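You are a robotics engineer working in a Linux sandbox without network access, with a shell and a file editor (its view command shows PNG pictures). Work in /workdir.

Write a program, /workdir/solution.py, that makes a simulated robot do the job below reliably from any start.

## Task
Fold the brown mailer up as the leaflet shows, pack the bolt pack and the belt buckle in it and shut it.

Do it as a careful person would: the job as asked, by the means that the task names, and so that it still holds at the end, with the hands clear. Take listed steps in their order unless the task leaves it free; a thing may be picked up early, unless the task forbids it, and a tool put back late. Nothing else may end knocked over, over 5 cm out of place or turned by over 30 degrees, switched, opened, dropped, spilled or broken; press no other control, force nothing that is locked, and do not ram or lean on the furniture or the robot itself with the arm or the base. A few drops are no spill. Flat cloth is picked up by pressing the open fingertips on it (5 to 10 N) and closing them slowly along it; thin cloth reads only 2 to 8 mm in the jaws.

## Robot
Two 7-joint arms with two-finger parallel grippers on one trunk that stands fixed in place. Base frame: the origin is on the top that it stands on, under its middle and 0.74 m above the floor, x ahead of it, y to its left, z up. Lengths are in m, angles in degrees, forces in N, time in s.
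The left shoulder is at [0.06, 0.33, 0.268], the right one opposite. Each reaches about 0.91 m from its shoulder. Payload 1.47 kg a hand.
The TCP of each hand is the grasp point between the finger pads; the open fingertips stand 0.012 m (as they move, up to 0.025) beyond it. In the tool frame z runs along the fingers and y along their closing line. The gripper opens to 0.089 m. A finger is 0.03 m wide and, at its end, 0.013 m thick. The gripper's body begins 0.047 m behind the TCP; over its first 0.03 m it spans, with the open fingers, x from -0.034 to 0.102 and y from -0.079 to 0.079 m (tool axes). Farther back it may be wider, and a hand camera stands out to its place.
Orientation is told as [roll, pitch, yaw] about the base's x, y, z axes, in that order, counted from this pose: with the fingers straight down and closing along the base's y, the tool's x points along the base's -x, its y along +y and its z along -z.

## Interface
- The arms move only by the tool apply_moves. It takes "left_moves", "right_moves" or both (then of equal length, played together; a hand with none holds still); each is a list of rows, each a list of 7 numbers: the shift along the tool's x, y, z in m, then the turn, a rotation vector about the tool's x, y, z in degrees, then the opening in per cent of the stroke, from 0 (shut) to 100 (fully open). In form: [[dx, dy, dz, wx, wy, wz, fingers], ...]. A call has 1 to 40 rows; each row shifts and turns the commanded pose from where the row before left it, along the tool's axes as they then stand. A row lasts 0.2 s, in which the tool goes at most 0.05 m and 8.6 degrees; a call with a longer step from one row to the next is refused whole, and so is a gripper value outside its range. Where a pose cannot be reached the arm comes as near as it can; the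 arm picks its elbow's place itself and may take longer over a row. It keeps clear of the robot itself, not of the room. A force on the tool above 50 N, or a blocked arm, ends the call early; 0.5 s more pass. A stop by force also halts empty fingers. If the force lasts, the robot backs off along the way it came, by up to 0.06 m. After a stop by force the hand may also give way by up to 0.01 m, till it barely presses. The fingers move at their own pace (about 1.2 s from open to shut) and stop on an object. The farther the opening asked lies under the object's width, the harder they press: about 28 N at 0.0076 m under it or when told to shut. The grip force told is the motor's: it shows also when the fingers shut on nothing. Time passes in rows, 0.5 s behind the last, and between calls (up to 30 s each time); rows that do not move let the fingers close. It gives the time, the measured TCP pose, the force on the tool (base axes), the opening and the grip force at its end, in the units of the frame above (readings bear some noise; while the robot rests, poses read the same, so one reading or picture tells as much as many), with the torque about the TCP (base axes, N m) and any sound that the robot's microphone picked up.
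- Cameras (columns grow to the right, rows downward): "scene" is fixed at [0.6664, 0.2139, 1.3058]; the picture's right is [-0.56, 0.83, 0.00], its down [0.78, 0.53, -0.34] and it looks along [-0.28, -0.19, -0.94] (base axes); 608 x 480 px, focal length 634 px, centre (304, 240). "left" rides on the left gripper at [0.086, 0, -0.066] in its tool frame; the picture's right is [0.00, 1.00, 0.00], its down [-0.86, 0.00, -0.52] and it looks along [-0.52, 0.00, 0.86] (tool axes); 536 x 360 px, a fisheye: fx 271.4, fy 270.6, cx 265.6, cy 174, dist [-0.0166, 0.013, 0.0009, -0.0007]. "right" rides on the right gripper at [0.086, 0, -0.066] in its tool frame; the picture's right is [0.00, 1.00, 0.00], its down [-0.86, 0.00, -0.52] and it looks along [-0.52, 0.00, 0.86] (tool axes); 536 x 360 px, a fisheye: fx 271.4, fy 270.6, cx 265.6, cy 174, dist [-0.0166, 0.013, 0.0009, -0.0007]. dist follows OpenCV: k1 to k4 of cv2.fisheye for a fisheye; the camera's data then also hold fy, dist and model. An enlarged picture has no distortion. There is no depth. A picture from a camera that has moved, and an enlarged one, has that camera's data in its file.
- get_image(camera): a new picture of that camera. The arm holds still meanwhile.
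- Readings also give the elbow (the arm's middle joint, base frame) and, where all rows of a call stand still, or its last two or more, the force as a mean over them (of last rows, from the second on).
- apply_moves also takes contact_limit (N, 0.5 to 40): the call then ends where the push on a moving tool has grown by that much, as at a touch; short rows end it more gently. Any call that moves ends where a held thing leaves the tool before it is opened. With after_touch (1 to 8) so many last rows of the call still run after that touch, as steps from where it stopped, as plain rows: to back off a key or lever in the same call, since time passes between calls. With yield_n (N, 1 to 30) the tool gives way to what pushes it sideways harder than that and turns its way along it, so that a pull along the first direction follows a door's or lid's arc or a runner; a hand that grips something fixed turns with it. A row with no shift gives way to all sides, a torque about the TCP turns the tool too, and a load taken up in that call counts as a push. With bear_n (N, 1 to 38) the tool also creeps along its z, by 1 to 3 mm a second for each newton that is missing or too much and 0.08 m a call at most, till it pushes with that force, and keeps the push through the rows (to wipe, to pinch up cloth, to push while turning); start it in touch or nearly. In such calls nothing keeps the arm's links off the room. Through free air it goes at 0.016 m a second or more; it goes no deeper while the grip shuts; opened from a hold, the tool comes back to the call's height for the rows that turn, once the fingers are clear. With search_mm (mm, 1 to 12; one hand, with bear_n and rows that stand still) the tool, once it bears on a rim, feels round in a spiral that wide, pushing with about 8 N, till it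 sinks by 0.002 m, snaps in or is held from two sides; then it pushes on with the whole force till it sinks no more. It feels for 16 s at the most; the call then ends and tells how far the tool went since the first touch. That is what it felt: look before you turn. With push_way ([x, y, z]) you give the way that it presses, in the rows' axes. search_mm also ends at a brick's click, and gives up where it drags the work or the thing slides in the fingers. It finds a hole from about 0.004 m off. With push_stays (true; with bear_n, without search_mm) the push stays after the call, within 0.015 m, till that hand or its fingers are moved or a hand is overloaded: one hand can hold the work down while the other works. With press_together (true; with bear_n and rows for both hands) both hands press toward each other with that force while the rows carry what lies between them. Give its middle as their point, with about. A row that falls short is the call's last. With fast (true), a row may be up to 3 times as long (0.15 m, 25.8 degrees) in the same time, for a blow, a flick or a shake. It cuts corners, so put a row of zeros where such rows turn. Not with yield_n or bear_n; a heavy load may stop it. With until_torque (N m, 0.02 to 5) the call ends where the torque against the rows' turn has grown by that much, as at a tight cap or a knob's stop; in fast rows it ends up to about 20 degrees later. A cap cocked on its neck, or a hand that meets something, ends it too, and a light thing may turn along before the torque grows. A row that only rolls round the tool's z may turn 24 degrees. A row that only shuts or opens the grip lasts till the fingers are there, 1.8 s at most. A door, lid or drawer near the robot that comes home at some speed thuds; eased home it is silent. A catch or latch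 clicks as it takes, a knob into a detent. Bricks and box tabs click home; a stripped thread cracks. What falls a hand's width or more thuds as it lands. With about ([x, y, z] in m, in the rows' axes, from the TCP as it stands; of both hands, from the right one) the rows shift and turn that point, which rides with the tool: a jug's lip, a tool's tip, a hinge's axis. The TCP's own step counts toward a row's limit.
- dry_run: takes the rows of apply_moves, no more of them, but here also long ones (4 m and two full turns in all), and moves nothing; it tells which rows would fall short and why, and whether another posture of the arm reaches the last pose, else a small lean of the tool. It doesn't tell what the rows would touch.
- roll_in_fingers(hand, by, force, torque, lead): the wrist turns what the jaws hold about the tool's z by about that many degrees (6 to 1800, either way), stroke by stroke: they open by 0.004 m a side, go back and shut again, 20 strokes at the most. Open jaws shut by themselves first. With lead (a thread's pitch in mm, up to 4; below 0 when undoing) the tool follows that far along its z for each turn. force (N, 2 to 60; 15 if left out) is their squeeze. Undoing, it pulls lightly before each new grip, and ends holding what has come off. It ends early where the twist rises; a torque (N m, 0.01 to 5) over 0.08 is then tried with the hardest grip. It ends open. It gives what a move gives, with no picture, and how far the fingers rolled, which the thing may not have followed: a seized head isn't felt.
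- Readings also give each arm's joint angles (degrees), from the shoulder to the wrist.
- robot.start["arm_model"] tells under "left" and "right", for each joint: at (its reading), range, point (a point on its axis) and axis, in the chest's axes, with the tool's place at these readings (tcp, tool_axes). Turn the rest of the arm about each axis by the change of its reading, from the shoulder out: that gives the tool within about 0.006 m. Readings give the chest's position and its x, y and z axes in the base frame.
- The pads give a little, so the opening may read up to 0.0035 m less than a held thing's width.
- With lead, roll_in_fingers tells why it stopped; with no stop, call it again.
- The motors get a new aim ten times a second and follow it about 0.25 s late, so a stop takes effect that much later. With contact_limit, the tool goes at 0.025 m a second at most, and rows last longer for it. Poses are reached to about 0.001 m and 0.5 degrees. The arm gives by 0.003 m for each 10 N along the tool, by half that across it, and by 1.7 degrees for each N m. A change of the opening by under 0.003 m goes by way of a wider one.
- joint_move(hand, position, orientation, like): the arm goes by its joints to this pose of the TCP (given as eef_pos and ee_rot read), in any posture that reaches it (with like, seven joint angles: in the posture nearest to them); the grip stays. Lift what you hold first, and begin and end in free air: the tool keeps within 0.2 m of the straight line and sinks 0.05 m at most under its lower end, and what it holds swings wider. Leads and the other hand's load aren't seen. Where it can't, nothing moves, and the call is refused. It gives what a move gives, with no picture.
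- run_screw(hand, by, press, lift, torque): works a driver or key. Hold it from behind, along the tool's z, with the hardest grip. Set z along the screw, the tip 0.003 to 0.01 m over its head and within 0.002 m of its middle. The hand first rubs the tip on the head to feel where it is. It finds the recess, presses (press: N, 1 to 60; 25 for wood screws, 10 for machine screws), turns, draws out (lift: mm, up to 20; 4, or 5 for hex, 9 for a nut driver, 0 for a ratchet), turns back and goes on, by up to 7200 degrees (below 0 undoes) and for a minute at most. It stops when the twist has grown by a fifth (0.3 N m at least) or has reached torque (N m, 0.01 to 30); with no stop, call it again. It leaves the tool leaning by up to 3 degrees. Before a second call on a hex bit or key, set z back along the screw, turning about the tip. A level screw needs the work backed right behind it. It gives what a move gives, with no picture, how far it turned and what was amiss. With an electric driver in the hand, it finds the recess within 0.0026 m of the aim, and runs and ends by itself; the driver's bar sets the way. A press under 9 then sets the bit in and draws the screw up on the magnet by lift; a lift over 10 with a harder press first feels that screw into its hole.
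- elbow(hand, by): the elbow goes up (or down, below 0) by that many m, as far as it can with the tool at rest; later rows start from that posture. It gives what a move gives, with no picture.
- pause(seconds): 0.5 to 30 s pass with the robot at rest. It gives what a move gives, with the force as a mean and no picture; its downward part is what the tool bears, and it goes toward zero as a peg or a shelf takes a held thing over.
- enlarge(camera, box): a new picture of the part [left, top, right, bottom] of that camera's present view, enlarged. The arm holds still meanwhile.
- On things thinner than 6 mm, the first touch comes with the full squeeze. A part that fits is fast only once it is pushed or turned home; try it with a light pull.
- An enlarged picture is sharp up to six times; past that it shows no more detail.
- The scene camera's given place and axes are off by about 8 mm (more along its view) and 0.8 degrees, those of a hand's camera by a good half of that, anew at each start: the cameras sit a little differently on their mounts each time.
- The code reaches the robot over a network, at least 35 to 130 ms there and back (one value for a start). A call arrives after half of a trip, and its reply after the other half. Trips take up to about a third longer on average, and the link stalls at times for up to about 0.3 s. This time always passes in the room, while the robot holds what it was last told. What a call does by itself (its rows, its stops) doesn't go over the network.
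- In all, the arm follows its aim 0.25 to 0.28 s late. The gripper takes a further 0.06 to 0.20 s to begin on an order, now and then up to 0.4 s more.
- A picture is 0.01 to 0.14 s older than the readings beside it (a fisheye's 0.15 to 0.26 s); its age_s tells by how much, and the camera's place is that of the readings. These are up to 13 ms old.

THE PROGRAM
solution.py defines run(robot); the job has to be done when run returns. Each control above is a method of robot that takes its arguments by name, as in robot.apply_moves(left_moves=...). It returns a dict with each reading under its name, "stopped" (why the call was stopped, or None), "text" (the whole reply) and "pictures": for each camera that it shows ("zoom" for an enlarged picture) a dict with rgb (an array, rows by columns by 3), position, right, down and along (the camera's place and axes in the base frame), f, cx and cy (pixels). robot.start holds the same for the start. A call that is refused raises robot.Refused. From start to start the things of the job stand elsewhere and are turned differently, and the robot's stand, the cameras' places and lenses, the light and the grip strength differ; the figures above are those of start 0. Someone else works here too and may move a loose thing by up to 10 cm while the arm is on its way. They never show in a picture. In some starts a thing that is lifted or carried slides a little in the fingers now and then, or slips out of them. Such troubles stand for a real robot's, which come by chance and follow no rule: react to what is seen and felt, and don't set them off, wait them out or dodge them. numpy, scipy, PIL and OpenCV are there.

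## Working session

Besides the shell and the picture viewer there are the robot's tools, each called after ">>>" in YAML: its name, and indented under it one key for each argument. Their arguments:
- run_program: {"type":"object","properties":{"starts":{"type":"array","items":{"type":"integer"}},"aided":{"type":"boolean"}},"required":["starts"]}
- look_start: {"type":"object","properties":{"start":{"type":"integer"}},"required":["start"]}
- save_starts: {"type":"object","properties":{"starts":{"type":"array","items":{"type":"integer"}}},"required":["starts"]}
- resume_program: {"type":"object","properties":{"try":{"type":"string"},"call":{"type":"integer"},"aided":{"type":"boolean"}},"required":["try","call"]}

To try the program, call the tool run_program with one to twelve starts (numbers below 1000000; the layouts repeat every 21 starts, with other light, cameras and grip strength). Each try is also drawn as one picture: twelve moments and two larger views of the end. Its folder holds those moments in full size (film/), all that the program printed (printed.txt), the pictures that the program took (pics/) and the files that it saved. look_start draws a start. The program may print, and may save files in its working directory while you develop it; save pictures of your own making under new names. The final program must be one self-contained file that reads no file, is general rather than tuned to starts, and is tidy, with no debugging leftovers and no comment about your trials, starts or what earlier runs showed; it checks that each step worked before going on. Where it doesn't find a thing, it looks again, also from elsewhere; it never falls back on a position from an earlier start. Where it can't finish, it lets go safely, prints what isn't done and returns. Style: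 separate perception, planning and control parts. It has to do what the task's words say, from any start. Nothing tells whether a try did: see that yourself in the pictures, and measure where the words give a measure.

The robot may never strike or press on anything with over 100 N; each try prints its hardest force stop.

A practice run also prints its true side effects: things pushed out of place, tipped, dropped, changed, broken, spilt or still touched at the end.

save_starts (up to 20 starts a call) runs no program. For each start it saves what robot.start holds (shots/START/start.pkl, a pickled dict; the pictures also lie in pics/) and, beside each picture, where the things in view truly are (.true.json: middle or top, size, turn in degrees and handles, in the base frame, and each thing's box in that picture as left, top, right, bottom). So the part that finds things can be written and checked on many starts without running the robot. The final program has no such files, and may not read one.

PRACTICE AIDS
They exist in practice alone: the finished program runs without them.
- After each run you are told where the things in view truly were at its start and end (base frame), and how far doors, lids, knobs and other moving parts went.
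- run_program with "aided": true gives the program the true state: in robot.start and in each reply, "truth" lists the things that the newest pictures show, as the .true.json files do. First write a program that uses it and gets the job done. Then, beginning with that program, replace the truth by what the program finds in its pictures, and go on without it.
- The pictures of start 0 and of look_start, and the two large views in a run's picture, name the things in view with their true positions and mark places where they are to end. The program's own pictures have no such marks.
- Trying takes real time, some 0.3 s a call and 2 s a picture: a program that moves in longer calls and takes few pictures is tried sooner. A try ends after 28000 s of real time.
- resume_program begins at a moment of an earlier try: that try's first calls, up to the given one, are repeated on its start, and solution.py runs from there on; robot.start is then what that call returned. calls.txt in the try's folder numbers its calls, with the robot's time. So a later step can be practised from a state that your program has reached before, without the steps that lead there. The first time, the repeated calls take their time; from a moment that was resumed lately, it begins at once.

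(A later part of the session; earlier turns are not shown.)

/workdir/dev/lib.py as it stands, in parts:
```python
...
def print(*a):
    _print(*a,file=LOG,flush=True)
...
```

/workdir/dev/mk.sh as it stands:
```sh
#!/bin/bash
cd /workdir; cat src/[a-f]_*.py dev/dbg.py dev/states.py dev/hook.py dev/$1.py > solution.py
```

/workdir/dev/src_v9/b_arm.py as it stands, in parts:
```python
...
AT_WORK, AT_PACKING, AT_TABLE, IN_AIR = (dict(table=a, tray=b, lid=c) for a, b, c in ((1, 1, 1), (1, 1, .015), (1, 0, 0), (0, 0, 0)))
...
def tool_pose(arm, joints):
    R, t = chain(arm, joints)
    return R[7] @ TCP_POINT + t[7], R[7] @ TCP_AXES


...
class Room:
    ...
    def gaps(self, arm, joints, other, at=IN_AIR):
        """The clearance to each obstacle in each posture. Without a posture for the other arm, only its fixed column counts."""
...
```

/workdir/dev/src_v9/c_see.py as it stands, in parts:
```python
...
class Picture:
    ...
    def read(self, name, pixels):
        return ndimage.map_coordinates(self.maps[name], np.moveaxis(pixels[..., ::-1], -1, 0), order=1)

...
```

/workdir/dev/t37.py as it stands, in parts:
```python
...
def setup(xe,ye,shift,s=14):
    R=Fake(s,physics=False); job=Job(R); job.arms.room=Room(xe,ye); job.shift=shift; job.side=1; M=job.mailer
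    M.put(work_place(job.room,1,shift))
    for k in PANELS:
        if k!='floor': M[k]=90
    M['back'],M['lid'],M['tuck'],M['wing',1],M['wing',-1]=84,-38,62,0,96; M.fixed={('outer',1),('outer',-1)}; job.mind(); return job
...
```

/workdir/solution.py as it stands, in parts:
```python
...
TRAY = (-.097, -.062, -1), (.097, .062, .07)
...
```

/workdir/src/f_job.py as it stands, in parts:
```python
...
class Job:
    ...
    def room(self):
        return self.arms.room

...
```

```bash
cd /workdir; grep -n "kin" dev/fake.py | cut -c1-420; cat > dev/t107.py <<'EOF'
exec(open("/workdir/dev/t37.py").read().split("if __name__")[0])
job=setup(.37,.39,0,0); names=['f%d'%i for i in range(10)]+['htab','table']+[w[0] for w in job.room.work]+['footL','footR','self','self2','other']
for q in ([37,-59,-47,167,-42,68,-49],[54,-54,-57,169,-51,60,-80],[88,-61,-72,159,-63,69,-143]):
    g=job.room.gaps('right',np.array(q,float),None,AT_WORK)[:,0]; print(tool_pose('right',np.array(q,float))[0].round(3),[(names[i],round(g[i],3)) for i in np.argsort(g)[:3]])
EOF
python3 dev/t107.py
```

```text
1:# own rough MuJoCo model of card + floating grippers, with the robot's API (kinematic arms)
85:        b,qa,da,act,fy=s.ids[h]; s.aim[h]=s.cmd[h]; s.d.qpos[qa:qa+3]=s.cmd[h][0]; s.d.qpos[qa+3:qa+7]=Rotation.from_matrix(s.cmd[h][1]).as_quat(scalar_first=True); mujoco.mj_kinematics(s.m,s.d)
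121:                if not ok[0] or g<.003: print('  !! kin',h,ok,'%.3f'%g,np.round(q[0]))
[[ 0.292 -0.358  0.129]] [('f7', np.float64(0.018)), ('f6', np.float64(0.077)), ('self', np.float64(0.084))]
[[ 0.298 -0.303  0.09 ]] [('f7', np.float64(0.033)), ('self', np.float64(0.078)), ('footR', np.float64(0.099))]
[[ 0.327 -0.232  0.089]] [('f7', np.float64(0.076)), ('self', np.float64(0.11)), ('footR', np.float64(0.116))]
```

```bash
cd /workdir; sed -n 117,122p dev/fake.py | cut -c1-330
```

```text
                for _ in range(18):
                    if any(abs(s.w[h]-(s.g[h] or -.006))>1e-4 for h in W) and s.physics: s.run(.1)
            for h in W:
                q,ok=solve(h,Hand(*s.cmd[h],0),s.q[h],10); s.q[h]=q[0]; g=s.room.gap(h,q,s.q[OTHER[h]],AT_WORK)[0]; s.mingap=min(s.mingap,g)
                if not ok[0] or g<.003: print('  !! kin',h,ok,'%.3f'%g,np.round(q[0]))
            if stopped:
```

```bash
cd /workdir; dev/mk.sh e1; python3 -m py_compile solution.py && echo ok
```

```text
ok
```

>>> run_program:
  starts: [106,107,108,109,110,111,112,113,115,116,117,118]
  aided: true

```text
start 106: the program ran to its end; ended at 1042 s after 488 calls; force stops 0; side effects: none; picture: runs/071_start106/film.png
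truly, at the start (base frame, m): brown mailer middle [0.176, -0.11, 0.002], turned 68.0 degrees; bolt pack middle [0.2, -0.4, 0.009], turned -128.0 degrees; brown mailer inside top [0.172, -0.108, 0.003], turned 68.0 degrees; belt buckle middle [0.044, 0.187, 0.011], turned 123.0 degrees; push rivet middle [0.01, -0.677, 0.017], turned -90.0 degrees; heater key middle [0.085, -0.685, 0.014], turned 78.0 degrees; brown mailer right front ear middle [0.299, -0.035, 0.002], turned to -0.0 degrees (shut 90.0, open 0.0); push rivet middle [0.01, -0.633, 0.017], turned -90.0 degrees; switch slider middle [0.155, -0.685, 0.017], turned 90.0 degrees; fan key middle [0.085, -0.627, 0.014], turned 74.0 degrees; rivet block middle [0.01, -0.655, 0.009], turned 90.0 degrees; switch slider middle [0.155, -0.627, 0.017], turned 96.0 degrees; brown mailer front wall middle [0.258, -0.142, 0.002], turned to 0.0 degrees (shut 90.0, open 0.0); brown mailer right wall top middle [0.235, 0.039, 0.002], turned to 0.0 degrees (shut 90.0, open 0.0); brown mailer right outer wall middle [0.222, 0.006, 0.002], turned to -0.0 degrees (shut 90.0, open 0.0); memory key middle [0.23, -0.685, 0.014], turned 90.0 degrees
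truly, at the end (base frame, m): brown mailer middle [0.263, -0.066, 0.002], turned -60.0 degrees; bolt pack middle [0.278, -0.209, 0.009], turned -148.0 degrees; brown mailer inside top [0.266, -0.064, 0.003], turned -60.0 degrees; belt buckle middle [0.044, 0.187, 0.011], turned 123.0 degrees; brown mailer right wall top middle [0.307, -0.145, 0.065], turned to 90.1 degrees (shut 90.0, open 0.0); brown mailer right outer wall middle [0.309, -0.148, 0.033], turned to 89.5 degrees (shut 90.0, open 0.0); brown mailer right inner wall middle [0.305, -0.142, 0.034], turned to 89.3 degrees (shut 90.0, open 0.0); brown mailer right back ear middle [0.337, -0.128, 0.034], turned to 89.5 degrees (shut 90.0, open 0.0); brown mailer right lid wing middle [0.4, -0.11, 0.107], turned to -0.2 degrees (shut 90.0, open 0.0); brown mailer front wall middle [0.214, -0.094, 0.033], turned to 89.7 degrees (shut 90.0, open 0.0); brown mailer back wall middle [0.314, -0.037, 0.033], turned to 84.9 degrees (shut 90.0, open 0.0); brown mailer lid middle [0.347, -0.018, 0.107], turned to -34.6 degrees (shut 90.0, open 0.0); brown mailer tuck flap middle [0.369, -0.006, 0.175], turned to 61.2 degrees (shut 90.0, open 0.0); brown mailer left wall top middle [0.218, 0.012, 0.064], turned to 92.1 degrees (shut 90.0, open 0.0); brown mailer left inner wall middle [0.22, 0.009, 0.033], turned to 87.3 degrees (shut 90.0, open 0.0); brown mailer left lid wing middle [0.292, 0.044, 0.122], turned to 90.1 degrees (shut 90.0, open 0.0)
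truly, parts that move: brown mailer right front ear turns from 90 (shut) to 0 (open) degrees: -0 at the start, -0 to 154.8 on the way, 89.5 at the end; brown mailer front wall turns from 90 (shut) to 0 (open) degrees: 0 at the start, 0 to 129.6 on the way, 89.7 at the end; brown mailer right wall top turns from 90 (shut) to 0 (open) degrees: 0 at the start, 0 to 92.9 on the way, 90.1 at the end; brown mailer right outer wall turns from 90 (shut) to 0 (open) degrees: -0 at the start, -0 to 90.6 on the way, 89.5 at the end; brown mailer right inner wall turns from 90 (shut) to 0 (open) degrees: 0 at the start, 0 to 110 on the way, 89.3 at the end; brown mailer right back ear turns from 90 (shut) to 0 (open) degrees: 0 at the start, -17.8 to 148.1 on the way, 89.5 at the end; brown mailer left front ear turns from 90 (shut) to 0 (open) degrees: -0 at the start, -0 to 152.5 on the way, 89.5 at the end; brown mailer back wall turns from 90 (shut) to 0 (open) degrees: -0 at the start, -0.1 to 144.1 on the way, 84.9 at the end
Trouble in packing the bolt pack: the left hand has not got the bolt pack
Trouble in packing the bolt pack: emulated slip
Trouble in packing the bolt pack: the left hand has met something in its way
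Trouble in packing the bolt pack: the left hand has met something in its way
Trouble in packing the bolt pack: the left hand has met something in its way
Not done: packing the bolt pack, packing the belt buckle, folding the second wing, shutting the lid.

start 107: the program ran to its end; ended at 889 s after 426 calls; force stops 0; side effects: none; picture: runs/071_start107/film.png
truly, at the start (base frame, m): brown mailer middle [0.24, -0.045, 0.002], turned 83.0 degrees; bolt pack middle [0.247, -0.382, 0.009], turned 75.0 degrees; brown mailer inside top [0.236, -0.045, 0.003], turned 83.0 degrees; belt buckle middle [0.2, 0.281, 0.011], turned 80.0 degrees; brown mailer left front ear middle [0.311, -0.17, 0.002], turned to -0.0 degrees (shut 90.0, open 0.0); brown mailer right front ear middle [0.34, 0.058, 0.002], turned to -0.0 degrees (shut 90.0, open 0.0); brown mailer left outer wall middle [0.224, -0.169, 0.002], turned to -0.0 degrees (shut 90.0, open 0.0); brown mailer left wall top middle [0.219, -0.204, 0.002], turned to 0.0 degrees (shut 90.0, open 0.0); brown mailer right wall top middle [0.26, 0.114, 0.002], turned to 0.0 degrees (shut 90.0, open 0.0); brown mailer right outer wall middle [0.255, 0.079, 0.002], turned to -0.0 degrees (shut 90.0, open 0.0); brown mailer right inner wall middle [0.264, 0.148, 0.002], turned to 0.0 degrees (shut 90.0, open 0.0); brown mailer front wall middle [0.327, -0.056, 0.002], turned to 0.0 degrees (shut 90.0, open 0.0); brown mailer left inner wall middle [0.215, -0.238, 0.002], turned to 0.0 degrees (shut 90.0, open 0.0); brown mailer left back ear middle [0.139, -0.148, 0.002], turned to 0.0 degrees (shut 90.0, open 0.0); brown mailer right back ear middle [0.168, 0.08, 0.002], turned to 0.0 degrees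 (shut 90.0, open 0.0); brown mailer back wall middle [0.152, -0.034, 0.002], turned to -0.0 degrees (shut 90.0, open 0.0)
truly, at the end (base frame, m): brown mailer middle [0.292, -0.069, 0.002], turned -62.0 degrees; bolt pack middle [0.305, -0.212, 0.009], turned -151.0 degrees; brown mailer inside top [0.296, -0.067, 0.003], turned -62.0 degrees; belt buckle middle [0.2, 0.281, 0.011], turned 80.0 degrees; brown mailer right wall top middle [0.335, -0.148, 0.065], turned to 89.8 degrees (shut 90.0, open 0.0); brown mailer right outer wall middle [0.337, -0.151, 0.033], turned to 89.5 degrees (shut 90.0, open 0.0); brown mailer right back ear middle [0.365, -0.132, 0.034], turned to 89.5 degrees (shut 90.0, open 0.0); brown mailer right lid wing middle [0.427, -0.116, 0.108], turned to 0.2 degrees (shut 90.0, open 0.0); brown mailer front wall middle [0.242, -0.096, 0.033], turned to 89.7 degrees (shut 90.0, open 0.0); brown mailer lid middle [0.377, -0.023, 0.107], turned to -33.5 degrees (shut 90.0, open 0.0); brown mailer back wall middle [0.344, -0.041, 0.033], turned to 85.0 degrees (shut 90.0, open 0.0); brown mailer tuck flap middle [0.397, -0.012, 0.176], turned to 61.0 degrees (shut 90.0, open 0.0); brown mailer left wall top middle [0.249, 0.011, 0.064], turned to 92.5 degrees (shut 90.0, open 0.0); brown mailer left inner wall middle [0.251, 0.007, 0.033], turned to 86.9 degrees (shut 90.0, open 0.0); brown mailer left lid wing middle [0.323, 0.039, 0.122], turned to 94.5 degrees (shut 90.0, open 0.0); brown mailer left outer wall middle [0.248, 0.014, 0.033], turned to 89.6 degrees (shut 90.0, open 0.0)
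truly, parts that move: brown mailer left front ear turns from 90 (shut) to 0 (open) degrees: -0 at the start, -0 to 152.3 on the way, 89.5 at the end; brown mailer right front ear turns from 90 (shut) to 0 (open) degrees: -0 at the start, -0 to 151.9 on the way, 89.5 at the end; brown mailer left outer wall turns from 90 (shut) to 0 (open) degrees: -0 at the start, -0.7 to 90.4 on the way, 89.6 at the end; brown mailer left wall top turns from 90 (shut) to 0 (open) degrees: 0 at the start, 0 to 98 on the way, 92.5 at the end; brown mailer right wall top turns from 90 (shut) to 0 (open) degrees: 0 at the start, 0 to 95.7 on the way, 89.8 at the end; brown mailer right outer wall turns from 90 (shut) to 0 (open) degrees: -0 at the start, -0 to 90.5 on the way, 89.5 at the end; brown mailer right inner wall turns from 90 (shut) to 0 (open) degrees: 0 at the start, 0 to 109.9 on the way, 89.5 at the end; brown mailer front wall turns from 90 (shut) to 0 (open) degrees: 0 at the start, 0 to 129.8 on the way, 89.7 at the end
Trouble in packing the bolt pack: emulated slip
Trouble in packing the bolt pack: the left hand has met something in its way
Trouble in packing the bolt pack: the left hand has met something in its way
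Trouble in packing the bolt pack: the left hand has met something in its way
Trouble in packing the bolt pack: the left hand has met something in its way
Not done: packing the bolt pack, packing the belt buckle, folding the second wing, shutting the lid.

start 108: the program ran to its end; ended at 941 s after 439 calls; force stops 0; side effects: none; picture: runs/071_start108/film.png
truly, at the start (base frame, m): brown mailer middle [0.167, -0.101, 0.002], turned 119.0 degrees; bolt pack middle [0.244, -0.44, 0.009], turned -138.0 degrees; brown mailer inside top [0.163, -0.103, 0.003], turned 119.0 degrees; belt buckle middle [0.114, 0.23, 0.011], turned 22.0 degrees; push rivet middle [0.01, -0.677, 0.017], turned -90.0 degrees; heater key middle [0.085, -0.685, 0.014], turned 78.0 degrees; push rivet middle [0.01, -0.633, 0.017], turned -90.0 degrees; switch slider middle [0.155, -0.685, 0.017], turned 90.0 degrees; fan key middle [0.085, -0.627, 0.014], turned 74.0 degrees; rivet block middle [0.01, -0.655, 0.009], turned 90.0 degrees; switch slider middle [0.155, -0.627, 0.017], turned 96.0 degrees; memory key middle [0.23, -0.685, 0.014], turned 90.0 degrees; relay middle [0.085, -0.57, 0.008], turned 90.0 degrees; circuit board middle [0.0, -0.9, 0.021], turned 90.0 degrees; switch slider middle [0.155, -0.569, 0.017], turned 102.0 degrees; memory key middle [0.23, -0.627, 0.014], turned 86.0 degrees
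truly, at the end (base frame, m): brown mailer middle [0.266, -0.057, 0.002], turned -67.0 degrees; bolt pack middle [0.273, -0.208, 0.009], turned 31.0 degrees; brown mailer inside top [0.27, -0.055, 0.003], turned -67.0 degrees; belt buckle middle [0.114, 0.23, 0.011], turned 22.0 degrees; brown mailer right wall top middle [0.302, -0.14, 0.064], turned to 92.1 degrees (shut 90.0, open 0.0); brown mailer right outer wall middle [0.303, -0.143, 0.033], turned to 89.6 degrees (shut 90.0, open 0.0); brown mailer right inner wall middle [0.3, -0.136, 0.033], turned to 87.3 degrees (shut 90.0, open 0.0); brown mailer right back ear middle [0.333, -0.126, 0.034], turned to 89.5 degrees (shut 90.0, open 0.0); brown mailer right lid wing middle [0.396, -0.116, 0.108], turned to -0.1 degrees (shut 90.0, open 0.0); brown mailer front wall middle [0.214, -0.079, 0.033], turned to 89.8 degrees (shut 90.0, open 0.0); brown mailer back wall middle [0.32, -0.034, 0.033], turned to 85.0 degrees (shut 90.0, open 0.0); brown mailer lid middle [0.354, -0.019, 0.108], turned to -32.8 degrees (shut 90.0, open 0.0); brown mailer tuck flap middle [0.375, -0.01, 0.177], turned to 60.7 degrees (shut 90.0, open 0.0); brown mailer left wall top middle [0.23, 0.026, 0.064], turned to 92.8 degrees (shut 90.0, open 0.0); brown mailer left front ear middle [0.201, 0.013, 0.032], turned to 89.5 degrees (shut 90.0, open 0.0); brown mailer left inner wall middle [0.232, 0.022, 0.033], turned to 86.6 degrees (shut 90.0, open 0.0)
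truly, parts that move: brown mailer left inner wall turns from 90 (shut) to 0 (open) degrees: 0 at the start, 0 to 109.9 on the way, 86.6 at the end; brown mailer left wall top turns from 90 (shut) to 0 (open) degrees: 0 at the start, 0 to 98.6 on the way, 92.8 at the end; brown mailer left front ear turns from 90 (shut) to 0 (open) degrees: -0 at the start, -0 to 153.2 on the way, 89.5 at the end; brown mailer left outer wall turns from 90 (shut) to 0 (open) degrees: -0 at the start, -0.6 to 90.5 on the way, 89.6 at the end; brown mailer front wall turns from 90 (shut) to 0 (open) degrees: 0 at the start, 0 to 130.5 on the way, 89.8 at the end; brown mailer left back ear turns from 90 (shut) to 0 (open) degrees: 0 at the start, -13.7 to 147.8 on the way, 89.5 at the end; brown mailer right front ear turns from 90 (shut) to 0 (open) degrees: -0 at the start, -0 to 152.3 on the way, 89.5 at the end; brown mailer right outer wall turns from 90 (shut) to 0 (open) degrees: -0 at the start, -0 to 90.4 on the way, 89.6 at the end
Trouble in packing the bolt pack: emulated slip
Trouble in packing the bolt pack: the left hand has met something in its way
Trouble in packing the bolt pack: the left hand has met something in its way
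Trouble in packing the bolt pack: the left hand has met something in its way
Trouble in packing the bolt pack: the left hand has met something in its way
Not done: packing the bolt pack, packing the belt buckle, folding the second wing, shutting the lid.

start 109: the program ran to its end; ended at 919 s after 448 calls; force stops 0; side effects: none; picture: runs/071_start109/film.png
truly, at the start (base frame, m): brown mailer middle [0.247, -0.045, 0.002], turned 122.0 degrees; bolt pack middle [0.15, -0.432, 0.009], turned 105.0 degrees; brown mailer inside top [0.243, -0.047, 0.003], turned 122.0 degrees; belt buckle middle [0.287, 0.335, 0.011], turned -45.0 degrees; switch slider middle [0.205, -0.635, 0.017], turned 90.0 degrees; heater key middle [0.135, -0.635, 0.014], turned 78.0 degrees; memory key middle [0.28, -0.635, 0.014], turned 90.0 degrees; push rivet middle [0.06, -0.627, 0.017], turned -90.0 degrees; switch slider middle [0.205, -0.577, 0.017], turned 96.0 degrees; fan key middle [0.135, -0.577, 0.014], turned 74.0 degrees; brown mailer right front ear middle [0.26, 0.099, 0.002], turned to -0.0 degrees (shut 90.0, open 0.0); brown mailer front wall middle [0.321, 0.002, 0.002], turned to 0.0 degrees (shut 90.0, open 0.0); memory key middle [0.28, -0.577, 0.014], turned 86.0 degrees; push rivet middle [0.06, -0.583, 0.017], turned -90.0 degrees; rivet block middle [0.06, -0.605, 0.009], turned 90.0 degrees; circuit board middle [0.05, -0.85, 0.021], turned 90.0 degrees
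truly, at the end (base frame, m): 
truly, parts that move: brown mailer right front ear turns from 90 (shut) to 0 (open) degrees: -0 at the start, -0 to 149.8 on the way, 89.5 at the end; brown mailer front wall turns from 90 (shut) to 0 (open) degrees: 0 at the start, 0 to 130.2 on the way, 89.3 at the end; brown mailer left inner wall turns from 90 (shut) to 0 (open) degrees: 0 at the start, 0 to 109.2 on the way, 86.8 at the end; brown mailer left wall top turns from 90 (shut) to 0 (open) degrees: 0 at the start, 0 to 98.6 on the way, 92.6 at the end; brown mailer left outer wall turns from 90 (shut) to 0 (open) degrees: -0 at the start, -1.3 to 90.5 on the way, 89.5 at the end; brown mailer left front ear turns from 90 (shut) to 0 (open) degrees: -0 at the start, -0 to 152.9 on the way, 89.5 at the end; brown mailer left back ear turns from 90 (shut) to 0 (open) degrees: 0 at the start, -13 to 147.2 on the way, 89.5 at the end; brown mailer left lid wing turns from 90 (shut) to 0 (open) degrees: 0 at the start, -5.2 to 164 on the way, 97.6 at the end
Trouble in packing the bolt pack: emulated slip
Trouble in packing the bolt pack: the left hand has not got the bolt pack
Trouble in packing the bolt pack: the left hand has not got the bolt pack
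Trouble in packing the bolt pack: the left hand has not got the bolt pack
Trouble in packing the bolt pack: the left hand has not got the bolt pack
Not done: packing the bolt pack, packing the belt buckle, folding the second wing, shutting the lid.

start 110: the program ran to its end; ended at 1059 s after 492 calls; force stops 0; side effects: none; picture: runs/071_start110/film.png
truly, at the start (base frame, m): brown mailer middle [0.247, -0.052, 0.002], turned 83.0 degrees; bolt pack middle [0.245, -0.397, 0.009], turned 102.0 degrees; brown mailer inside top [0.243, -0.051, 0.003], turned 83.0 degrees; belt buckle middle [0.228, 0.222, 0.011], turned -164.0 degrees; brown mailer right front ear middle [0.347, 0.052, 0.002], turned to -0.0 degrees (shut 90.0, open 0.0); brown mailer right outer wall middle [0.262, 0.072, 0.002], turned to -0.0 degrees (shut 90.0, open 0.0); brown mailer right wall top middle [0.266, 0.107, 0.002], turned to 0.0 degrees (shut 90.0, open 0.0); brown mailer left front ear middle [0.319, -0.176, 0.002], turned to -0.0 degrees (shut 90.0, open 0.0); brown mailer front wall middle [0.334, -0.062, 0.002], turned to 0.0 degrees (shut 90.0, open 0.0); brown mailer right inner wall middle [0.27, 0.141, 0.002], turned to 0.0 degrees (shut 90.0, open 0.0); brown mailer left inner wall middle [0.224, -0.245, 0.002], turned to 0.0 degrees (shut 90.0, open 0.0); brown mailer left wall top middle [0.228, -0.211, 0.002], turned to 0.0 degrees (shut 90.0, open 0.0); brown mailer left outer wall middle [0.232, -0.176, 0.002], turned to -0.0 degrees (shut 90.0, open 0.0); brown mailer right back ear middle [0.175, 0.073, 0.002], turned to 0.0 degrees (shut 90.0, open 0.0); brown mailer back wall middle [0.16, -0.041, 0.002], turned to -0.0 degrees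 (shut 90.0, open 0.0); brown mailer left back ear middle [0.147, -0.156, 0.002], turned to 0.0 degrees (shut 90.0, open 0.0)
truly, at the end (base frame, m): brown mailer middle [0.282, -0.078, 0.002], turned -65.0 degrees; bolt pack middle [0.294, -0.121, 0.012], turned -157.0 degrees; brown mailer inside top [0.285, -0.076, 0.003], turned -65.0 degrees; belt buckle middle [0.274, -0.05, 0.014], turned -155.0 degrees; brown mailer right wall top middle [0.32, -0.16, 0.065], turned to 86.7 degrees (shut 90.0, open 0.0); brown mailer right back ear middle [0.351, -0.145, 0.033], turned to 89.5 degrees (shut 90.0, open 0.0); brown mailer right outer wall middle [0.322, -0.163, 0.033], turned to 89.5 degrees (shut 90.0, open 0.0); brown mailer right lid wing middle [0.321, -0.147, 0.042], turned to 97.6 degrees (shut 90.0, open 0.0); brown mailer right inner wall middle [0.319, -0.156, 0.034], turned to 92.6 degrees (shut 90.0, open 0.0); brown mailer right front ear middle [0.29, -0.174, 0.033], turned to 89.5 degrees (shut 90.0, open 0.0); brown mailer lid middle [0.287, -0.076, 0.065], turned to 93.9 degrees (shut 90.0, open 0.0); brown mailer back wall middle [0.335, -0.053, 0.033], turned to 85.9 degrees (shut 90.0, open 0.0); brown mailer front wall middle [0.229, -0.103, 0.033], turned to 86.5 degrees (shut 90.0, open 0.0); brown mailer left back ear middle [0.274, 0.018, 0.033], turned to 89.5 degrees (shut 90.0, open 0.0); brown mailer left wall top middle [0.243, 0.004, 0.064], turned to 92.2 degrees (shut 90.0, open 0.0); brown mailer left lid wing middle [0.253, -0.003, 0.041], turned to 94.2 degrees (shut 90.0, open 0.0)
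truly, parts that move: brown mailer right front ear turns from 90 (shut) to 0 (open) degrees: -0 at the start, -0 to 153.7 on the way, 89.5 at the end; brown mailer right outer wall turns from 90 (shut) to 0 (open) degrees: -0 at the start, -0 to 90.5 on the way, 89.5 at the end; brown mailer right wall top turns from 90 (shut) to 0 (open) degrees: 0 at the start, 0 to 93.1 on the way, 86.7 at the end; brown mailer left front ear turns from 90 (shut) to 0 (open) degrees: -0 at the start, -0 to 152.5 on the way, 89.5 at the end; brown mailer front wall turns from 90 (shut) to 0 (open) degrees: 0 at the start, -0.1 to 129.8 on the way, 86.5 at the end; brown mailer right inner wall turns from 90 (shut) to 0 (open) degrees: 0 at the start, 0 to 110.3 on the way, 92.6 at the end; brown mailer left inner wall turns from 90 (shut) to 0 (open) degrees: 0 at the start, 0 to 109.8 on the way, 87.2 at the end; brown mailer left wall top turns from 90 (shut) to 0 (open) degrees: 0 at the start, 0 to 96.4 on the way, 92.2 at the end
Trouble in packing the bolt pack: emulated slip
Trouble in packing the bolt pack: the left hand has met something in its way
Trouble in packing the bolt pack: the left hand has not got the bolt pack
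Trouble in packing the bolt pack: emulated slip
The mailer is folded, packed and shut.

start 111: the program ran to its end; ended at 1077 s after 492 calls; force stops 0; side effects: none; picture: runs/071_start111/film.png
truly, at the start (base frame, m): brown mailer middle [0.163, -0.116, 0.002], turned 119.0 degrees; bolt pack middle [0.2, -0.388, 0.009], turned 145.0 degrees; brown mailer inside top [0.16, -0.118, 0.003], turned 119.0 degrees; belt buckle middle [0.121, 0.217, 0.011], turned -165.0 degrees; push rivet middle [0.01, -0.677, 0.017], turned -90.0 degrees; heater key middle [0.085, -0.685, 0.014], turned 78.0 degrees; push rivet middle [0.01, -0.633, 0.017], turned -90.0 degrees; switch slider middle [0.155, -0.685, 0.017], turned 90.0 degrees; fan key middle [0.085, -0.627, 0.014], turned 74.0 degrees; rivet block middle [0.01, -0.655, 0.009], turned 90.0 degrees; switch slider middle [0.155, -0.627, 0.017], turned 96.0 degrees; memory key middle [0.23, -0.685, 0.014], turned 90.0 degrees; relay middle [0.085, -0.57, 0.008], turned 90.0 degrees; circuit board middle [0.0, -0.9, 0.021], turned 90.0 degrees; switch slider middle [0.155, -0.569, 0.017], turned 102.0 degrees; memory key middle [0.23, -0.627, 0.014], turned 86.0 degrees
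truly, at the end (base frame, m): brown mailer middle [0.245, -0.069, 0.002], turned -61.0 degrees; bolt pack middle [0.259, -0.117, 0.012], turned -156.0 degrees; brown mailer inside top [0.248, -0.067, 0.003], turned -61.0 degrees; belt buckle middle [0.222, -0.027, 0.014], turned -151.0 degrees; brown mailer right wall top middle [0.288, -0.148, 0.065], turned to 90.4 degrees (shut 90.0, open 0.0); brown mailer right outer wall middle [0.29, -0.151, 0.033], turned to 89.5 degrees (shut 90.0, open 0.0); brown mailer right back ear middle [0.317, -0.132, 0.033], turned to 89.5 degrees (shut 90.0, open 0.0); brown mailer right lid wing middle [0.287, -0.136, 0.042], turned to 96.7 degrees (shut 90.0, open 0.0); brown mailer right inner wall middle [0.286, -0.145, 0.034], turned to 89.0 degrees (shut 90.0, open 0.0); brown mailer right front ear middle [0.259, -0.164, 0.033], turned to 89.5 degrees (shut 90.0, open 0.0); memory key middle [0.23, -0.569, 0.014], turned 82.0 degrees; brown mailer left back ear middle [0.23, 0.026, 0.033], turned to 89.5 degrees (shut 90.0, open 0.0); brown mailer lid middle [0.249, -0.067, 0.065], turned to 92.9 degrees (shut 90.0, open 0.0); brown mailer left wall top middle [0.201, 0.01, 0.064], turned to 91.7 degrees (shut 90.0, open 0.0); brown mailer back wall middle [0.296, -0.041, 0.033], turned to 86.6 degrees (shut 90.0, open 0.0); brown mailer left lid wing middle [0.21, 0.003, 0.042], turned to 94.9 degrees (shut 90.0, open 0.0)
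truly, parts that move: brown mailer left inner wall turns from 90 (shut) to 0 (open) degrees: 0 at the start, 0 to 109.5 on the way, 87.6 at the end; brown mailer left wall top turns from 90 (shut) to 0 (open) degrees: 0 at the start, 0 to 98.5 on the way, 91.7 at the end; brown mailer left front ear turns from 90 (shut) to 0 (open) degrees: -0 at the start, -0 to 152 on the way, 89.5 at the end; brown mailer left outer wall turns from 90 (shut) to 0 (open) degrees: -0 at the start, -0.1 to 90.4 on the way, 89.5 at the end; brown mailer left back ear turns from 90 (shut) to 0 (open) degrees: 0 at the start, -9.9 to 148.5 on the way, 89.5 at the end; brown mailer front wall turns from 90 (shut) to 0 (open) degrees: 0 at the start, 0 to 129.6 on the way, 87.6 at the end; brown mailer left lid wing turns from 90 (shut) to 0 (open) degrees: 0 at the start, -3.9 to 159.4 on the way, 94.9 at the end; brown mailer back wall turns from 90 (shut) to 0 (open) degrees: -0 at the start, -0.1 to 146.1 on the way, 86.6 at the end
Trouble in packing the bolt pack: the right arm did not get through: stopped in row 17 (right hand): the held thing left the tool; the commanded pose is now the measured one
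Trouble in packing the bolt pack: emulated slip
Trouble in packing the belt buckle: emulated slip
The mailer is folded, packed and shut.

start 112: the program ran to its end; ended at 1001 s after 447 calls; force stops 0; side effects: none; picture: runs/071_start112/film.png
truly, at the start (base frame, m): brown mailer middle [0.201, -0.053, 0.002], turned 63.0 degrees; bolt pack middle [0.26, -0.307, 0.009], turned -1.0 degrees; brown mailer inside top [0.197, -0.051, 0.003], turned 63.0 degrees; belt buckle middle [0.184, 0.317, 0.011], turned -91.0 degrees; brown mailer right inner wall middle [0.29, 0.12, 0.002], turned to 0.0 degrees (shut 90.0, open 0.0); brown mailer right front ear middle [0.331, 0.01, 0.002], turned to -0.0 degrees (shut 90.0, open 0.0); brown mailer right wall top middle [0.274, 0.09, 0.002], turned to 0.0 degrees (shut 90.0, open 0.0); brown mailer right outer wall middle [0.258, 0.059, 0.002], turned to -0.0 degrees (shut 90.0, open 0.0); brown mailer left front ear middle [0.225, -0.195, 0.002], turned to -0.0 degrees (shut 90.0, open 0.0); brown mailer front wall middle [0.279, -0.093, 0.002], turned to 0.0 degrees (shut 90.0, open 0.0); brown mailer right back ear middle [0.176, 0.089, 0.002], turned to 0.0 degrees (shut 90.0, open 0.0); brown mailer left outer wall middle [0.144, -0.164, 0.002], turned to -0.0 degrees (shut 90.0, open 0.0); brown mailer left wall top middle [0.128, -0.195, 0.002], turned to 0.0 degrees (shut 90.0, open 0.0); brown mailer left inner wall middle [0.112, -0.225, 0.002], turned to 0.0 degrees (shut 90.0, open 0.0); memory key middle [0.28, -0.519, 0.014], turned 82.0 degrees; brown mailer right lid wing middle [0.094, 0.121, 0.002], turned to 0.0 degrees (shut 90.0, open 0.0)
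truly, at the end (base frame, m): brown mailer middle [0.276, -0.074, 0.002], turned -61.0 degrees; bolt pack middle [0.294, -0.097, 0.012], turned -153.0 degrees; brown mailer inside top [0.279, -0.072, 0.003], turned -61.0 degrees; belt buckle middle [0.258, -0.041, 0.014], turned -154.0 degrees; brown mailer right wall top middle [0.319, -0.154, 0.064], turned to 91.3 degrees (shut 90.0, open 0.0); brown mailer right back ear middle [0.348, -0.137, 0.033], turned to 89.5 degrees (shut 90.0, open 0.0); brown mailer right outer wall middle [0.321, -0.156, 0.033], turned to 89.5 degrees (shut 90.0, open 0.0); brown mailer right lid wing middle [0.318, -0.141, 0.041], turned to 96.8 degrees (shut 90.0, open 0.0); brown mailer right inner wall middle [0.317, -0.15, 0.033], turned to 88.0 degrees (shut 90.0, open 0.0); brown mailer right front ear middle [0.29, -0.169, 0.033], turned to 89.5 degrees (shut 90.0, open 0.0); brown mailer lid middle [0.281, -0.072, 0.064], turned to 93.9 degrees (shut 90.0, open 0.0); brown mailer back wall middle [0.327, -0.046, 0.033], turned to 86.0 degrees (shut 90.0, open 0.0); brown mailer tuck flap middle [0.231, -0.099, 0.036], turned to 84.9 degrees (shut 90.0, open 0.0); brown mailer front wall middle [0.225, -0.102, 0.033], turned to 87.2 degrees (shut 90.0, open 0.0); memory key middle [0.28, -0.519, 0.014], turned 82.0 degrees; brown mailer left back ear middle [0.262, 0.021, 0.033], turned to 89.5 degrees (shut 90.0, open 0.0)
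truly, parts that move: brown mailer right inner wall turns from 90 (shut) to 0 (open) degrees: 0 at the start, 0 to 109.7 on the way, 88 at the end; brown mailer right front ear turns from 90 (shut) to 0 (open) degrees: -0 at the start, -0 to 151.7 on the way, 89.5 at the end; brown mailer right wall top turns from 90 (shut) to 0 (open) degrees: 0 at the start, 0 to 99.2 on the way, 91.3 at the end; brown mailer right outer wall turns from 90 (shut) to 0 (open) degrees: -0 at the start, -0 to 90.4 on the way, 89.5 at the end; brown mailer left front ear turns from 90 (shut) to 0 (open) degrees: -0 at the start, -0 to 152.9 on the way, 89.5 at the end; brown mailer front wall turns from 90 (shut) to 0 (open) degrees: 0 at the start, 0 to 129.7 on the way, 87.2 at the end; brown mailer right back ear turns from 90 (shut) to 0 (open) degrees: 0 at the start, -27.8 to 149.5 on the way, 89.5 at the end; brown mailer left outer wall turns from 90 (shut) to 0 (open) degrees: -0 at the start, -0.1 to 90.5 on the way, 89.5 at the end
Trouble in packing the belt buckle: emulated slip
The mailer is folded, packed and shut.

start 113: the program ran to its end; ended at 949 s after 432 calls; force stops 0; side effects: none; picture: runs/071_start113/film.png
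truly, at the start (base frame, m): brown mailer middle [0.197, -0.045, 0.002], turned 60.0 degrees; bolt pack middle [0.203, -0.331, 0.009], turned -33.0 degrees; brown mailer inside top [0.194, -0.043, 0.003], turned 60.0 degrees; belt buckle middle [0.197, 0.354, 0.011], turned -173.0 degrees; brown mailer left front ear middle [0.216, -0.187, 0.002], turned to -0.0 degrees (shut 90.0, open 0.0); brown mailer front wall middle [0.274, -0.088, 0.002], turned to 0.0 degrees (shut 90.0, open 0.0); brown mailer right inner wall middle [0.293, 0.124, 0.002], turned to 0.0 degrees (shut 90.0, open 0.0); brown mailer right front ear middle [0.33, 0.012, 0.002], turned to -0.0 degrees (shut 90.0, open 0.0); brown mailer right wall top middle [0.276, 0.094, 0.002], turned to 0.0 degrees (shut 90.0, open 0.0); brown mailer right outer wall middle [0.259, 0.064, 0.002], turned to -0.0 degrees (shut 90.0, open 0.0); brown mailer left outer wall middle [0.136, -0.153, 0.002], turned to -0.0 degrees (shut 90.0, open 0.0); brown mailer left wall top middle [0.118, -0.184, 0.002], turned to 0.0 degrees (shut 90.0, open 0.0); brown mailer right back ear middle [0.179, 0.098, 0.002], turned to -0.0 degrees (shut 90.0, open 0.0); brown mailer left inner wall middle [0.101, -0.213, 0.002], turned to 0.0 degrees (shut 90.0, open 0.0); memory key middle [0.28, -0.519, 0.014], turned 82.0 degrees; switch slider middle [0.205, -0.519, 0.017], turned 102.0 degrees
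truly, at the end (base frame, m): brown mailer middle [0.291, -0.07, 0.002], turned -60.0 degrees; bolt pack middle [0.304, -0.166, 0.075], turned -151.0 degrees; brown mailer inside top [0.294, -0.068, 0.003], turned -60.0 degrees; belt buckle middle [0.197, 0.354, 0.011], turned -173.0 degrees; brown mailer right wall top middle [0.336, -0.148, 0.065], turned to 89.1 degrees (shut 90.0, open 0.0); brown mailer right outer wall middle [0.337, -0.151, 0.033], turned to 89.5 degrees (shut 90.0, open 0.0); brown mailer right inner wall middle [0.334, -0.145, 0.034], turned to 90.2 degrees (shut 90.0, open 0.0); brown mailer front wall middle [0.241, -0.098, 0.033], turned to 89.2 degrees (shut 90.0, open 0.0); brown mailer right lid wing middle [0.426, -0.114, 0.108], turned to 0.1 degrees (shut 90.0, open 0.0); brown mailer back wall middle [0.342, -0.04, 0.033], turned to 85.5 degrees (shut 90.0, open 0.0); brown mailer lid middle [0.373, -0.022, 0.108], turned to -33.5 degrees (shut 90.0, open 0.0); brown mailer tuck flap middle [0.393, -0.011, 0.177], turned to 60.5 degrees (shut 90.0, open 0.0); brown mailer left wall top middle [0.246, 0.008, 0.064], turned to 91.5 degrees (shut 90.0, open 0.0); brown mailer left inner wall middle [0.247, 0.005, 0.033], turned to 87.9 degrees (shut 90.0, open 0.0); brown mailer left outer wall middle [0.244, 0.011, 0.033], turned to 89.5 degrees (shut 90.0, open 0.0); brown mailer left lid wing middle [0.318, 0.037, 0.122], turned to 98.9 degrees (shut 90.0, open 0.0)
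truly, parts that move: brown mailer left front ear turns from 90 (shut) to 0 (open) degrees: -0 at the start, -0 to 152.2 on the way, 89.5 at the end; brown mailer front wall turns from 90 (shut) to 0 (open) degrees: 0 at the start, 0 to 129.4 on the way, 89.2 at the end; brown mailer right inner wall turns from 90 (shut) to 0 (open) degrees: 0 at the start, 0 to 109.7 on the way, 90.2 at the end; brown mailer right front ear turns from 90 (shut) to 0 (open) degrees: -0 at the start, -0 to 154.6 on the way, 89.5 at the end; brown mailer right wall top turns from 90 (shut) to 0 (open) degrees: 0 at the start, 0 to 96.4 on the way, 89.1 at the end; brown mailer right outer wall turns from 90 (shut) to 0 (open) degrees: -0 at the start, -0 to 90.5 on the way, 89.5 at the end; brown mailer left outer wall turns from 90 (shut) to 0 (open) degrees: -0 at the start, -0.4 to 90.4 on the way, 89.5 at the end; brown mailer left wall top turns from 90 (shut) to 0 (open) degrees: 0 at the start, 0 to 98 on the way, 91.5 at the end
Trouble in packing the bolt pack: emulated slip
Trouble in packing the bolt pack: the bolt pack is no longer where it was
Trouble in packing the bolt pack: the bolt pack is no longer where it was
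Trouble in packing the bolt pack: the bolt pack is no longer where it was
Trouble in packing the bolt pack: the bolt pack is no longer where it was
Not done: packing the bolt pack, packing the belt buckle, folding the second wing, shutting the lid.

start 115: the program ran to its end; ended at 1182 s after 537 calls; force stops 0; side effects: none; picture: runs/071_start115/film.png
truly, at the start (base frame, m): brown mailer middle [0.235, -0.067, 0.002], turned 105.0 degrees; bolt pack middle [0.194, -0.363, 0.009], turned 16.0 degrees; brown mailer inside top [0.231, -0.068, 0.003], turned 105.0 degrees; belt buckle middle [0.225, 0.334, 0.011], turned -168.0 degrees; brown mailer left inner wall middle [0.285, -0.254, 0.002], turned to 0.0 degrees (shut 90.0, open 0.0); brown mailer left wall top middle [0.277, -0.221, 0.002], turned to 0.0 degrees (shut 90.0, open 0.0); brown mailer left front ear middle [0.348, -0.155, 0.002], turned to -0.0 degrees (shut 90.0, open 0.0); brown mailer left outer wall middle [0.267, -0.187, 0.002], turned to -0.0 degrees (shut 90.0, open 0.0); brown mailer right front ear middle [0.288, 0.067, 0.002], turned to -0.0 degrees (shut 90.0, open 0.0); brown mailer front wall middle [0.319, -0.044, 0.002], turned to 0.0 degrees (shut 90.0, open 0.0); brown mailer left back ear middle [0.181, -0.2, 0.002], turned to 0.0 degrees (shut 90.0, open 0.0); brown mailer right outer wall middle [0.202, 0.054, 0.002], turned to -0.0 degrees (shut 90.0, open 0.0); brown mailer right wall top middle [0.193, 0.088, 0.002], turned to 0.0 degrees (shut 90.0, open 0.0); brown mailer right inner wall middle [0.184, 0.121, 0.002], turned to 0.0 degrees (shut 90.0, open 0.0); brown mailer left lid wing middle [0.094, -0.214, 0.002], turned to 0.0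 degrees (shut 90.0, open 0.0); brown mailer back wall middle [0.15, -0.09, 0.002], turned to -0.0 degrees (shut 90.0, open 0.0)
truly, at the end (base frame, m): brown mailer middle [0.278, -0.073, 0.002], turned -63.0 degrees; bolt pack middle [0.294, -0.096, 0.012], turned -158.0 degrees; brown mailer inside top [0.281, -0.071, 0.003], turned -63.0 degrees; belt buckle middle [0.269, -0.044, 0.014], turned -157.0 degrees; brown mailer right wall top middle [0.319, -0.154, 0.065], turned to 90.3 degrees (shut 90.0, open 0.0); brown mailer right back ear middle [0.348, -0.139, 0.033], turned to 89.5 degrees (shut 90.0, open 0.0); brown mailer right outer wall middle [0.32, -0.157, 0.033], turned to 89.5 degrees (shut 90.0, open 0.0); brown mailer right lid wing middle [0.318, -0.142, 0.042], turned to 96.5 degrees (shut 90.0, open 0.0); brown mailer right inner wall middle [0.317, -0.15, 0.034], turned to 89.1 degrees (shut 90.0, open 0.0); brown mailer right front ear middle [0.289, -0.169, 0.033], turned to 89.5 degrees (shut 90.0, open 0.0); brown mailer lid middle [0.283, -0.071, 0.065], turned to 92.9 degrees (shut 90.0, open 0.0); brown mailer back wall middle [0.33, -0.047, 0.033], turned to 86.6 degrees (shut 90.0, open 0.0); brown mailer tuck flap middle [0.232, -0.097, 0.037], turned to 85.9 degrees (shut 90.0, open 0.0); brown mailer front wall middle [0.226, -0.1, 0.033], turned to 86.5 degrees (shut 90.0, open 0.0); brown mailer left back ear middle [0.267, 0.022, 0.033], turned to 89.5 degrees (shut 90.0, open 0.0); brown mailer left wall top middle [0.237, 0.007, 0.064], turned to 92.1 degrees (shut 90.0, open 0.0)
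truly, parts that move: brown mailer left inner wall turns from 90 (shut) to 0 (open) degrees: 0 at the start, 0 to 109.5 on the way, 87.3 at the end; brown mailer left wall top turns from 90 (shut) to 0 (open) degrees: 0 at the start, 0 to 98.4 on the way, 92.1 at the end; brown mailer left front ear turns from 90 (shut) to 0 (open) degrees: -0 at the start, -0 to 153.6 on the way, 89.5 at the end; brown mailer left outer wall turns from 90 (shut) to 0 (open) degrees: -0 at the start, -0.4 to 90.5 on the way, 89.5 at the end; brown mailer right front ear turns from 90 (shut) to 0 (open) degrees: -0 at the start, -0 to 152.9 on the way, 89.5 at the end; brown mailer front wall turns from 90 (shut) to 0 (open) degrees: 0 at the start, 0 to 130.2 on the way, 86.5 at the end; brown mailer left back ear turns from 90 (shut) to 0 (open) degrees: 0 at the start, -9.9 to 146.7 on the way, 89.5 at the end; brown mailer right outer wall turns from 90 (shut) to 0 (open) degrees: -0 at the start, -0 to 90.5 on the way, 89.5 at the end
Trouble in packing the belt buckle: emulated slip
Trouble in packing the belt buckle: emulated slip
The mailer is folded, packed and shut.

start 116: the program ran to its end; ended at 1043 s after 484 calls; force stops 0; side effects: none; picture: runs/071_start116/film.png
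truly, at the start (base frame, m): brown mailer middle [0.238, 0.043, 0.002], turned 63.0 degrees; bolt pack middle [0.139, -0.243, 0.009], turned 129.0 degrees; brown mailer inside top [0.234, 0.045, 0.003], turned 63.0 degrees; belt buckle middle [0.179, 0.375, 0.011], turned -35.0 degrees; brown mailer right inner wall middle [0.326, 0.216, 0.002], turned to 0.0 degrees (shut 90.0, open 0.0); brown mailer right wall top middle [0.311, 0.185, 0.002], turned to 0.0 degrees (shut 90.0, open 0.0); brown mailer right front ear middle [0.367, 0.106, 0.002], turned to -0.0 degrees (shut 90.0, open 0.0); brown mailer right outer wall middle [0.295, 0.154, 0.002], turned to -0.0 degrees (shut 90.0, open 0.0); brown mailer front wall middle [0.316, 0.003, 0.002], turned to 0.0 degrees (shut 90.0, open 0.0); brown mailer left front ear middle [0.262, -0.099, 0.002], turned to -0.0 degrees (shut 90.0, open 0.0); brown mailer right back ear middle [0.213, 0.185, 0.002], turned to 0.0 degrees (shut 90.0, open 0.0); brown mailer left outer wall middle [0.181, -0.068, 0.002], turned to -0.0 degrees (shut 90.0, open 0.0); brown mailer left wall top middle [0.165, -0.099, 0.002], turned to 0.0 degrees (shut 90.0, open 0.0); brown mailer left inner wall middle [0.149, -0.13, 0.002], turned to 0.0 degrees (shut 90.0, open 0.0); brown mailer right lid wing middle [0.13, 0.217, 0.002], turned to 0.0 degrees (shut 90.0, open 0.0); brown mailer back wall middle [0.159, 0.083, 0.002], turned to -0.0 degrees (shut 90.0, open 0.0)
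truly, at the end (base frame, m): brown mailer middle [0.279, -0.07, 0.002], turned -61.0 degrees; bolt pack middle [0.296, -0.092, 0.012], turned -154.0 degrees; belt buckle middle [0.266, -0.046, 0.014], turned -156.0 degrees; memory key middle [0.28, -0.419, 0.014], turned 82.0 degrees; brown mailer right wall top middle [0.323, -0.149, 0.065], turned to 90.7 degrees (shut 90.0, open 0.0); memory key middle [0.28, -0.477, 0.014], turned 86.0 degrees; brown mailer right outer wall middle [0.324, -0.152, 0.033], turned to 89.5 degrees (shut 90.0, open 0.0); brown mailer right lid wing middle [0.322, -0.137, 0.042], turned to 96.9 degrees (shut 90.0, open 0.0); brown mailer right inner wall middle [0.321, -0.146, 0.033], turned to 88.6 degrees (shut 90.0, open 0.0); memory key middle [0.28, -0.535, 0.014], turned 90.0 degrees; switch slider middle [0.205, -0.419, 0.017], turned 102.0 degrees; switch slider middle [0.205, -0.477, 0.017], turned 96.0 degrees; brown mailer left back ear middle [0.264, 0.025, 0.033], turned to 89.5 degrees (shut 90.0, open 0.0); brown mailer lid middle [0.284, -0.067, 0.065], turned to 93.3 degrees (shut 90.0, open 0.0); switch slider middle [0.205, -0.535, 0.017], turned 90.0 degrees; brown mailer left wall top middle [0.235, 0.009, 0.064], turned to 91.0 degrees (shut 90.0, open 0.0)
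truly, parts that move: brown mailer right inner wall turns from 90 (shut) to 0 (open) degrees: 0 at the start, 0 to 109.6 on the way, 88.6 at the end; brown mailer right wall top turns from 90 (shut) to 0 (open) degrees: 0 at the start, 0 to 99.4 on the way, 90.7 at the end; brown mailer right front ear turns from 90 (shut) to 0 (open) degrees: -0 at the start, -0 to 151.7 on the way, 89.5 at the end; brown mailer right outer wall turns from 90 (shut) to 0 (open) degrees: -0 at the start, -0 to 90.4 on the way, 89.5 at the end; brown mailer front wall turns from 90 (shut) to 0 (open) degrees: 0 at the start, 0 to 129.5 on the way, 87.2 at the end; brown mailer left front ear turns from 90 (shut) to 0 (open) degrees: -0 at the start, -0 to 152.9 on the way, 89.5 at the end; brown mailer right back ear turns from 90 (shut) to 0 (open) degrees: 0 at the start, -27.8 to 149.3 on the way, 89.5 at the end; brown mailer left outer wall turns from 90 (shut) to 0 (open) degrees: -0 at the start, -1 to 90.4 on the way, 89.5 at the end
Trouble in packing the bolt pack: emulated slip
Trouble in packing the belt buckle: emulated slip
The mailer is folded, packed and shut.

start 117: the program ran to its end; ended at 1177 s after 549 calls; force stops 0; side effects: none; picture: runs/071_start117/film.png
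truly, at the start (base frame, m): brown mailer middle [0.198, 0.073, 0.002], turned 95.0 degrees; bolt pack middle [0.123, -0.202, 0.009], turned 47.0 degrees; brown mailer inside top [0.194, 0.072, 0.003], turned 95.0 degrees; belt buckle middle [0.222, 0.397, 0.011], turned 142.0 degrees; safety goggles middle [-0.04, 0.75, 0.328], turned 90.0 degrees; brown mailer left front ear middle [0.294, -0.035, 0.002], turned to -0.0 degrees (shut 90.0, open 0.0); brown mailer front wall middle [0.286, 0.08, 0.002], turned to 0.0 degrees (shut 90.0, open 0.0); brown mailer left outer wall middle [0.209, -0.052, 0.002], turned to -0.0 degrees (shut 90.0, open 0.0); brown mailer right front ear middle [0.275, 0.194, 0.002], turned to -0.0 degrees (shut 90.0, open 0.0); brown mailer left wall top middle [0.212, -0.087, 0.002], turned to 0.0 degrees (shut 90.0, open 0.0); brown mailer left inner wall middle [0.214, -0.121, 0.002], turned to 0.0 degrees (shut 90.0, open 0.0); brown mailer right outer wall middle [0.188, 0.197, 0.002], turned to -0.0 degrees (shut 90.0, open 0.0); brown mailer left back ear middle [0.121, -0.049, 0.002], turned to 0.0 degrees (shut 90.0, open 0.0); brown mailer right wall top middle [0.185, 0.232, 0.002], turned to 0.0 degrees (shut 90.0, open 0.0); brown mailer back wall middle [0.11, 0.065, 0.002], turned to -0.0 degrees (shut 90.0, open 0.0)
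truly, at the end (base frame, m): brown mailer middle [0.273, -0.075, 0.002], turned -62.0 degrees; bolt pack middle [0.286, -0.13, 0.012], turned -151.0 degrees; belt buckle middle [0.264, -0.045, 0.014], turned -149.0 degrees; memory key middle [0.28, -0.419, 0.014], turned 82.0 degrees; brown mailer right wall top middle [0.316, -0.154, 0.065], turned to 89.5 degrees (shut 90.0, open 0.0); memory key middle [0.28, -0.477, 0.014], turned 86.0 degrees; brown mailer right lid wing middle [0.313, -0.142, 0.051], turned to 98.5 degrees (shut 90.0, open 0.0); brown mailer right outer wall middle [0.317, -0.157, 0.033], turned to 89.5 degrees (shut 90.0, open 0.0); brown mailer right back ear middle [0.346, -0.138, 0.034], turned to 89.5 degrees (shut 90.0, open 0.0); brown mailer right inner wall middle [0.314, -0.151, 0.034], turned to 89.9 degrees (shut 90.0, open 0.0); memory key middle [0.28, -0.535, 0.014], turned 90.0 degrees; switch slider middle [0.205, -0.419, 0.017], turned 102.0 degrees; switch slider middle [0.205, -0.477, 0.017], turned 96.0 degrees; brown mailer lid middle [0.28, -0.071, 0.074], turned to 85.3 degrees (shut 90.0, open 0.0); brown mailer left back ear middle [0.26, 0.021, 0.034], turned to 89.5 degrees (shut 90.0, open 0.0); switch slider middle [0.205, -0.535, 0.017], turned 90.0 degrees
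truly, parts that move: brown mailer left front ear turns from 90 (shut) to 0 (open) degrees: -0 at the start, -0 to 151.9 on the way, 89.5 at the end; brown mailer front wall turns from 90 (shut) to 0 (open) degrees: 0 at the start, 0 to 129.7 on the way, 87.2 at the end; brown mailer left outer wall turns from 90 (shut) to 0 (open) degrees: -0 at the start, -1.4 to 90.4 on the way, 89.5 at the end; brown mailer right front ear turns from 90 (shut) to 0 (open) degrees: -0 at the start, -0 to 151.2 on the way, 89.5 at the end; brown mailer left wall top turns from 90 (shut) to 0 (open) degrees: 0 at the start, 0 to 97.9 on the way, 90.7 at the end; brown mailer left inner wall turns from 90 (shut) to 0 (open) degrees: 0 at the start, 0 to 109.9 on the way, 88.7 at the end; brown mailer right outer wall turns from 90 (shut) to 0 (open) degrees: -0 at the start, -0 to 90.4 on the way, 89.5 at the end; brown mailer left back ear turns from 90 (shut) to 0 (open) degrees: 0 at the start, -11.1 to 147.8 on the way, 89.5 at the end
Trouble in packing the bolt pack: emulated slip
The mailer is folded, packed and shut.

start 118: the program ran to its end; ended at 817 s after 390 calls; force stops 0; side effects: none; picture: runs/071_start118/film.png
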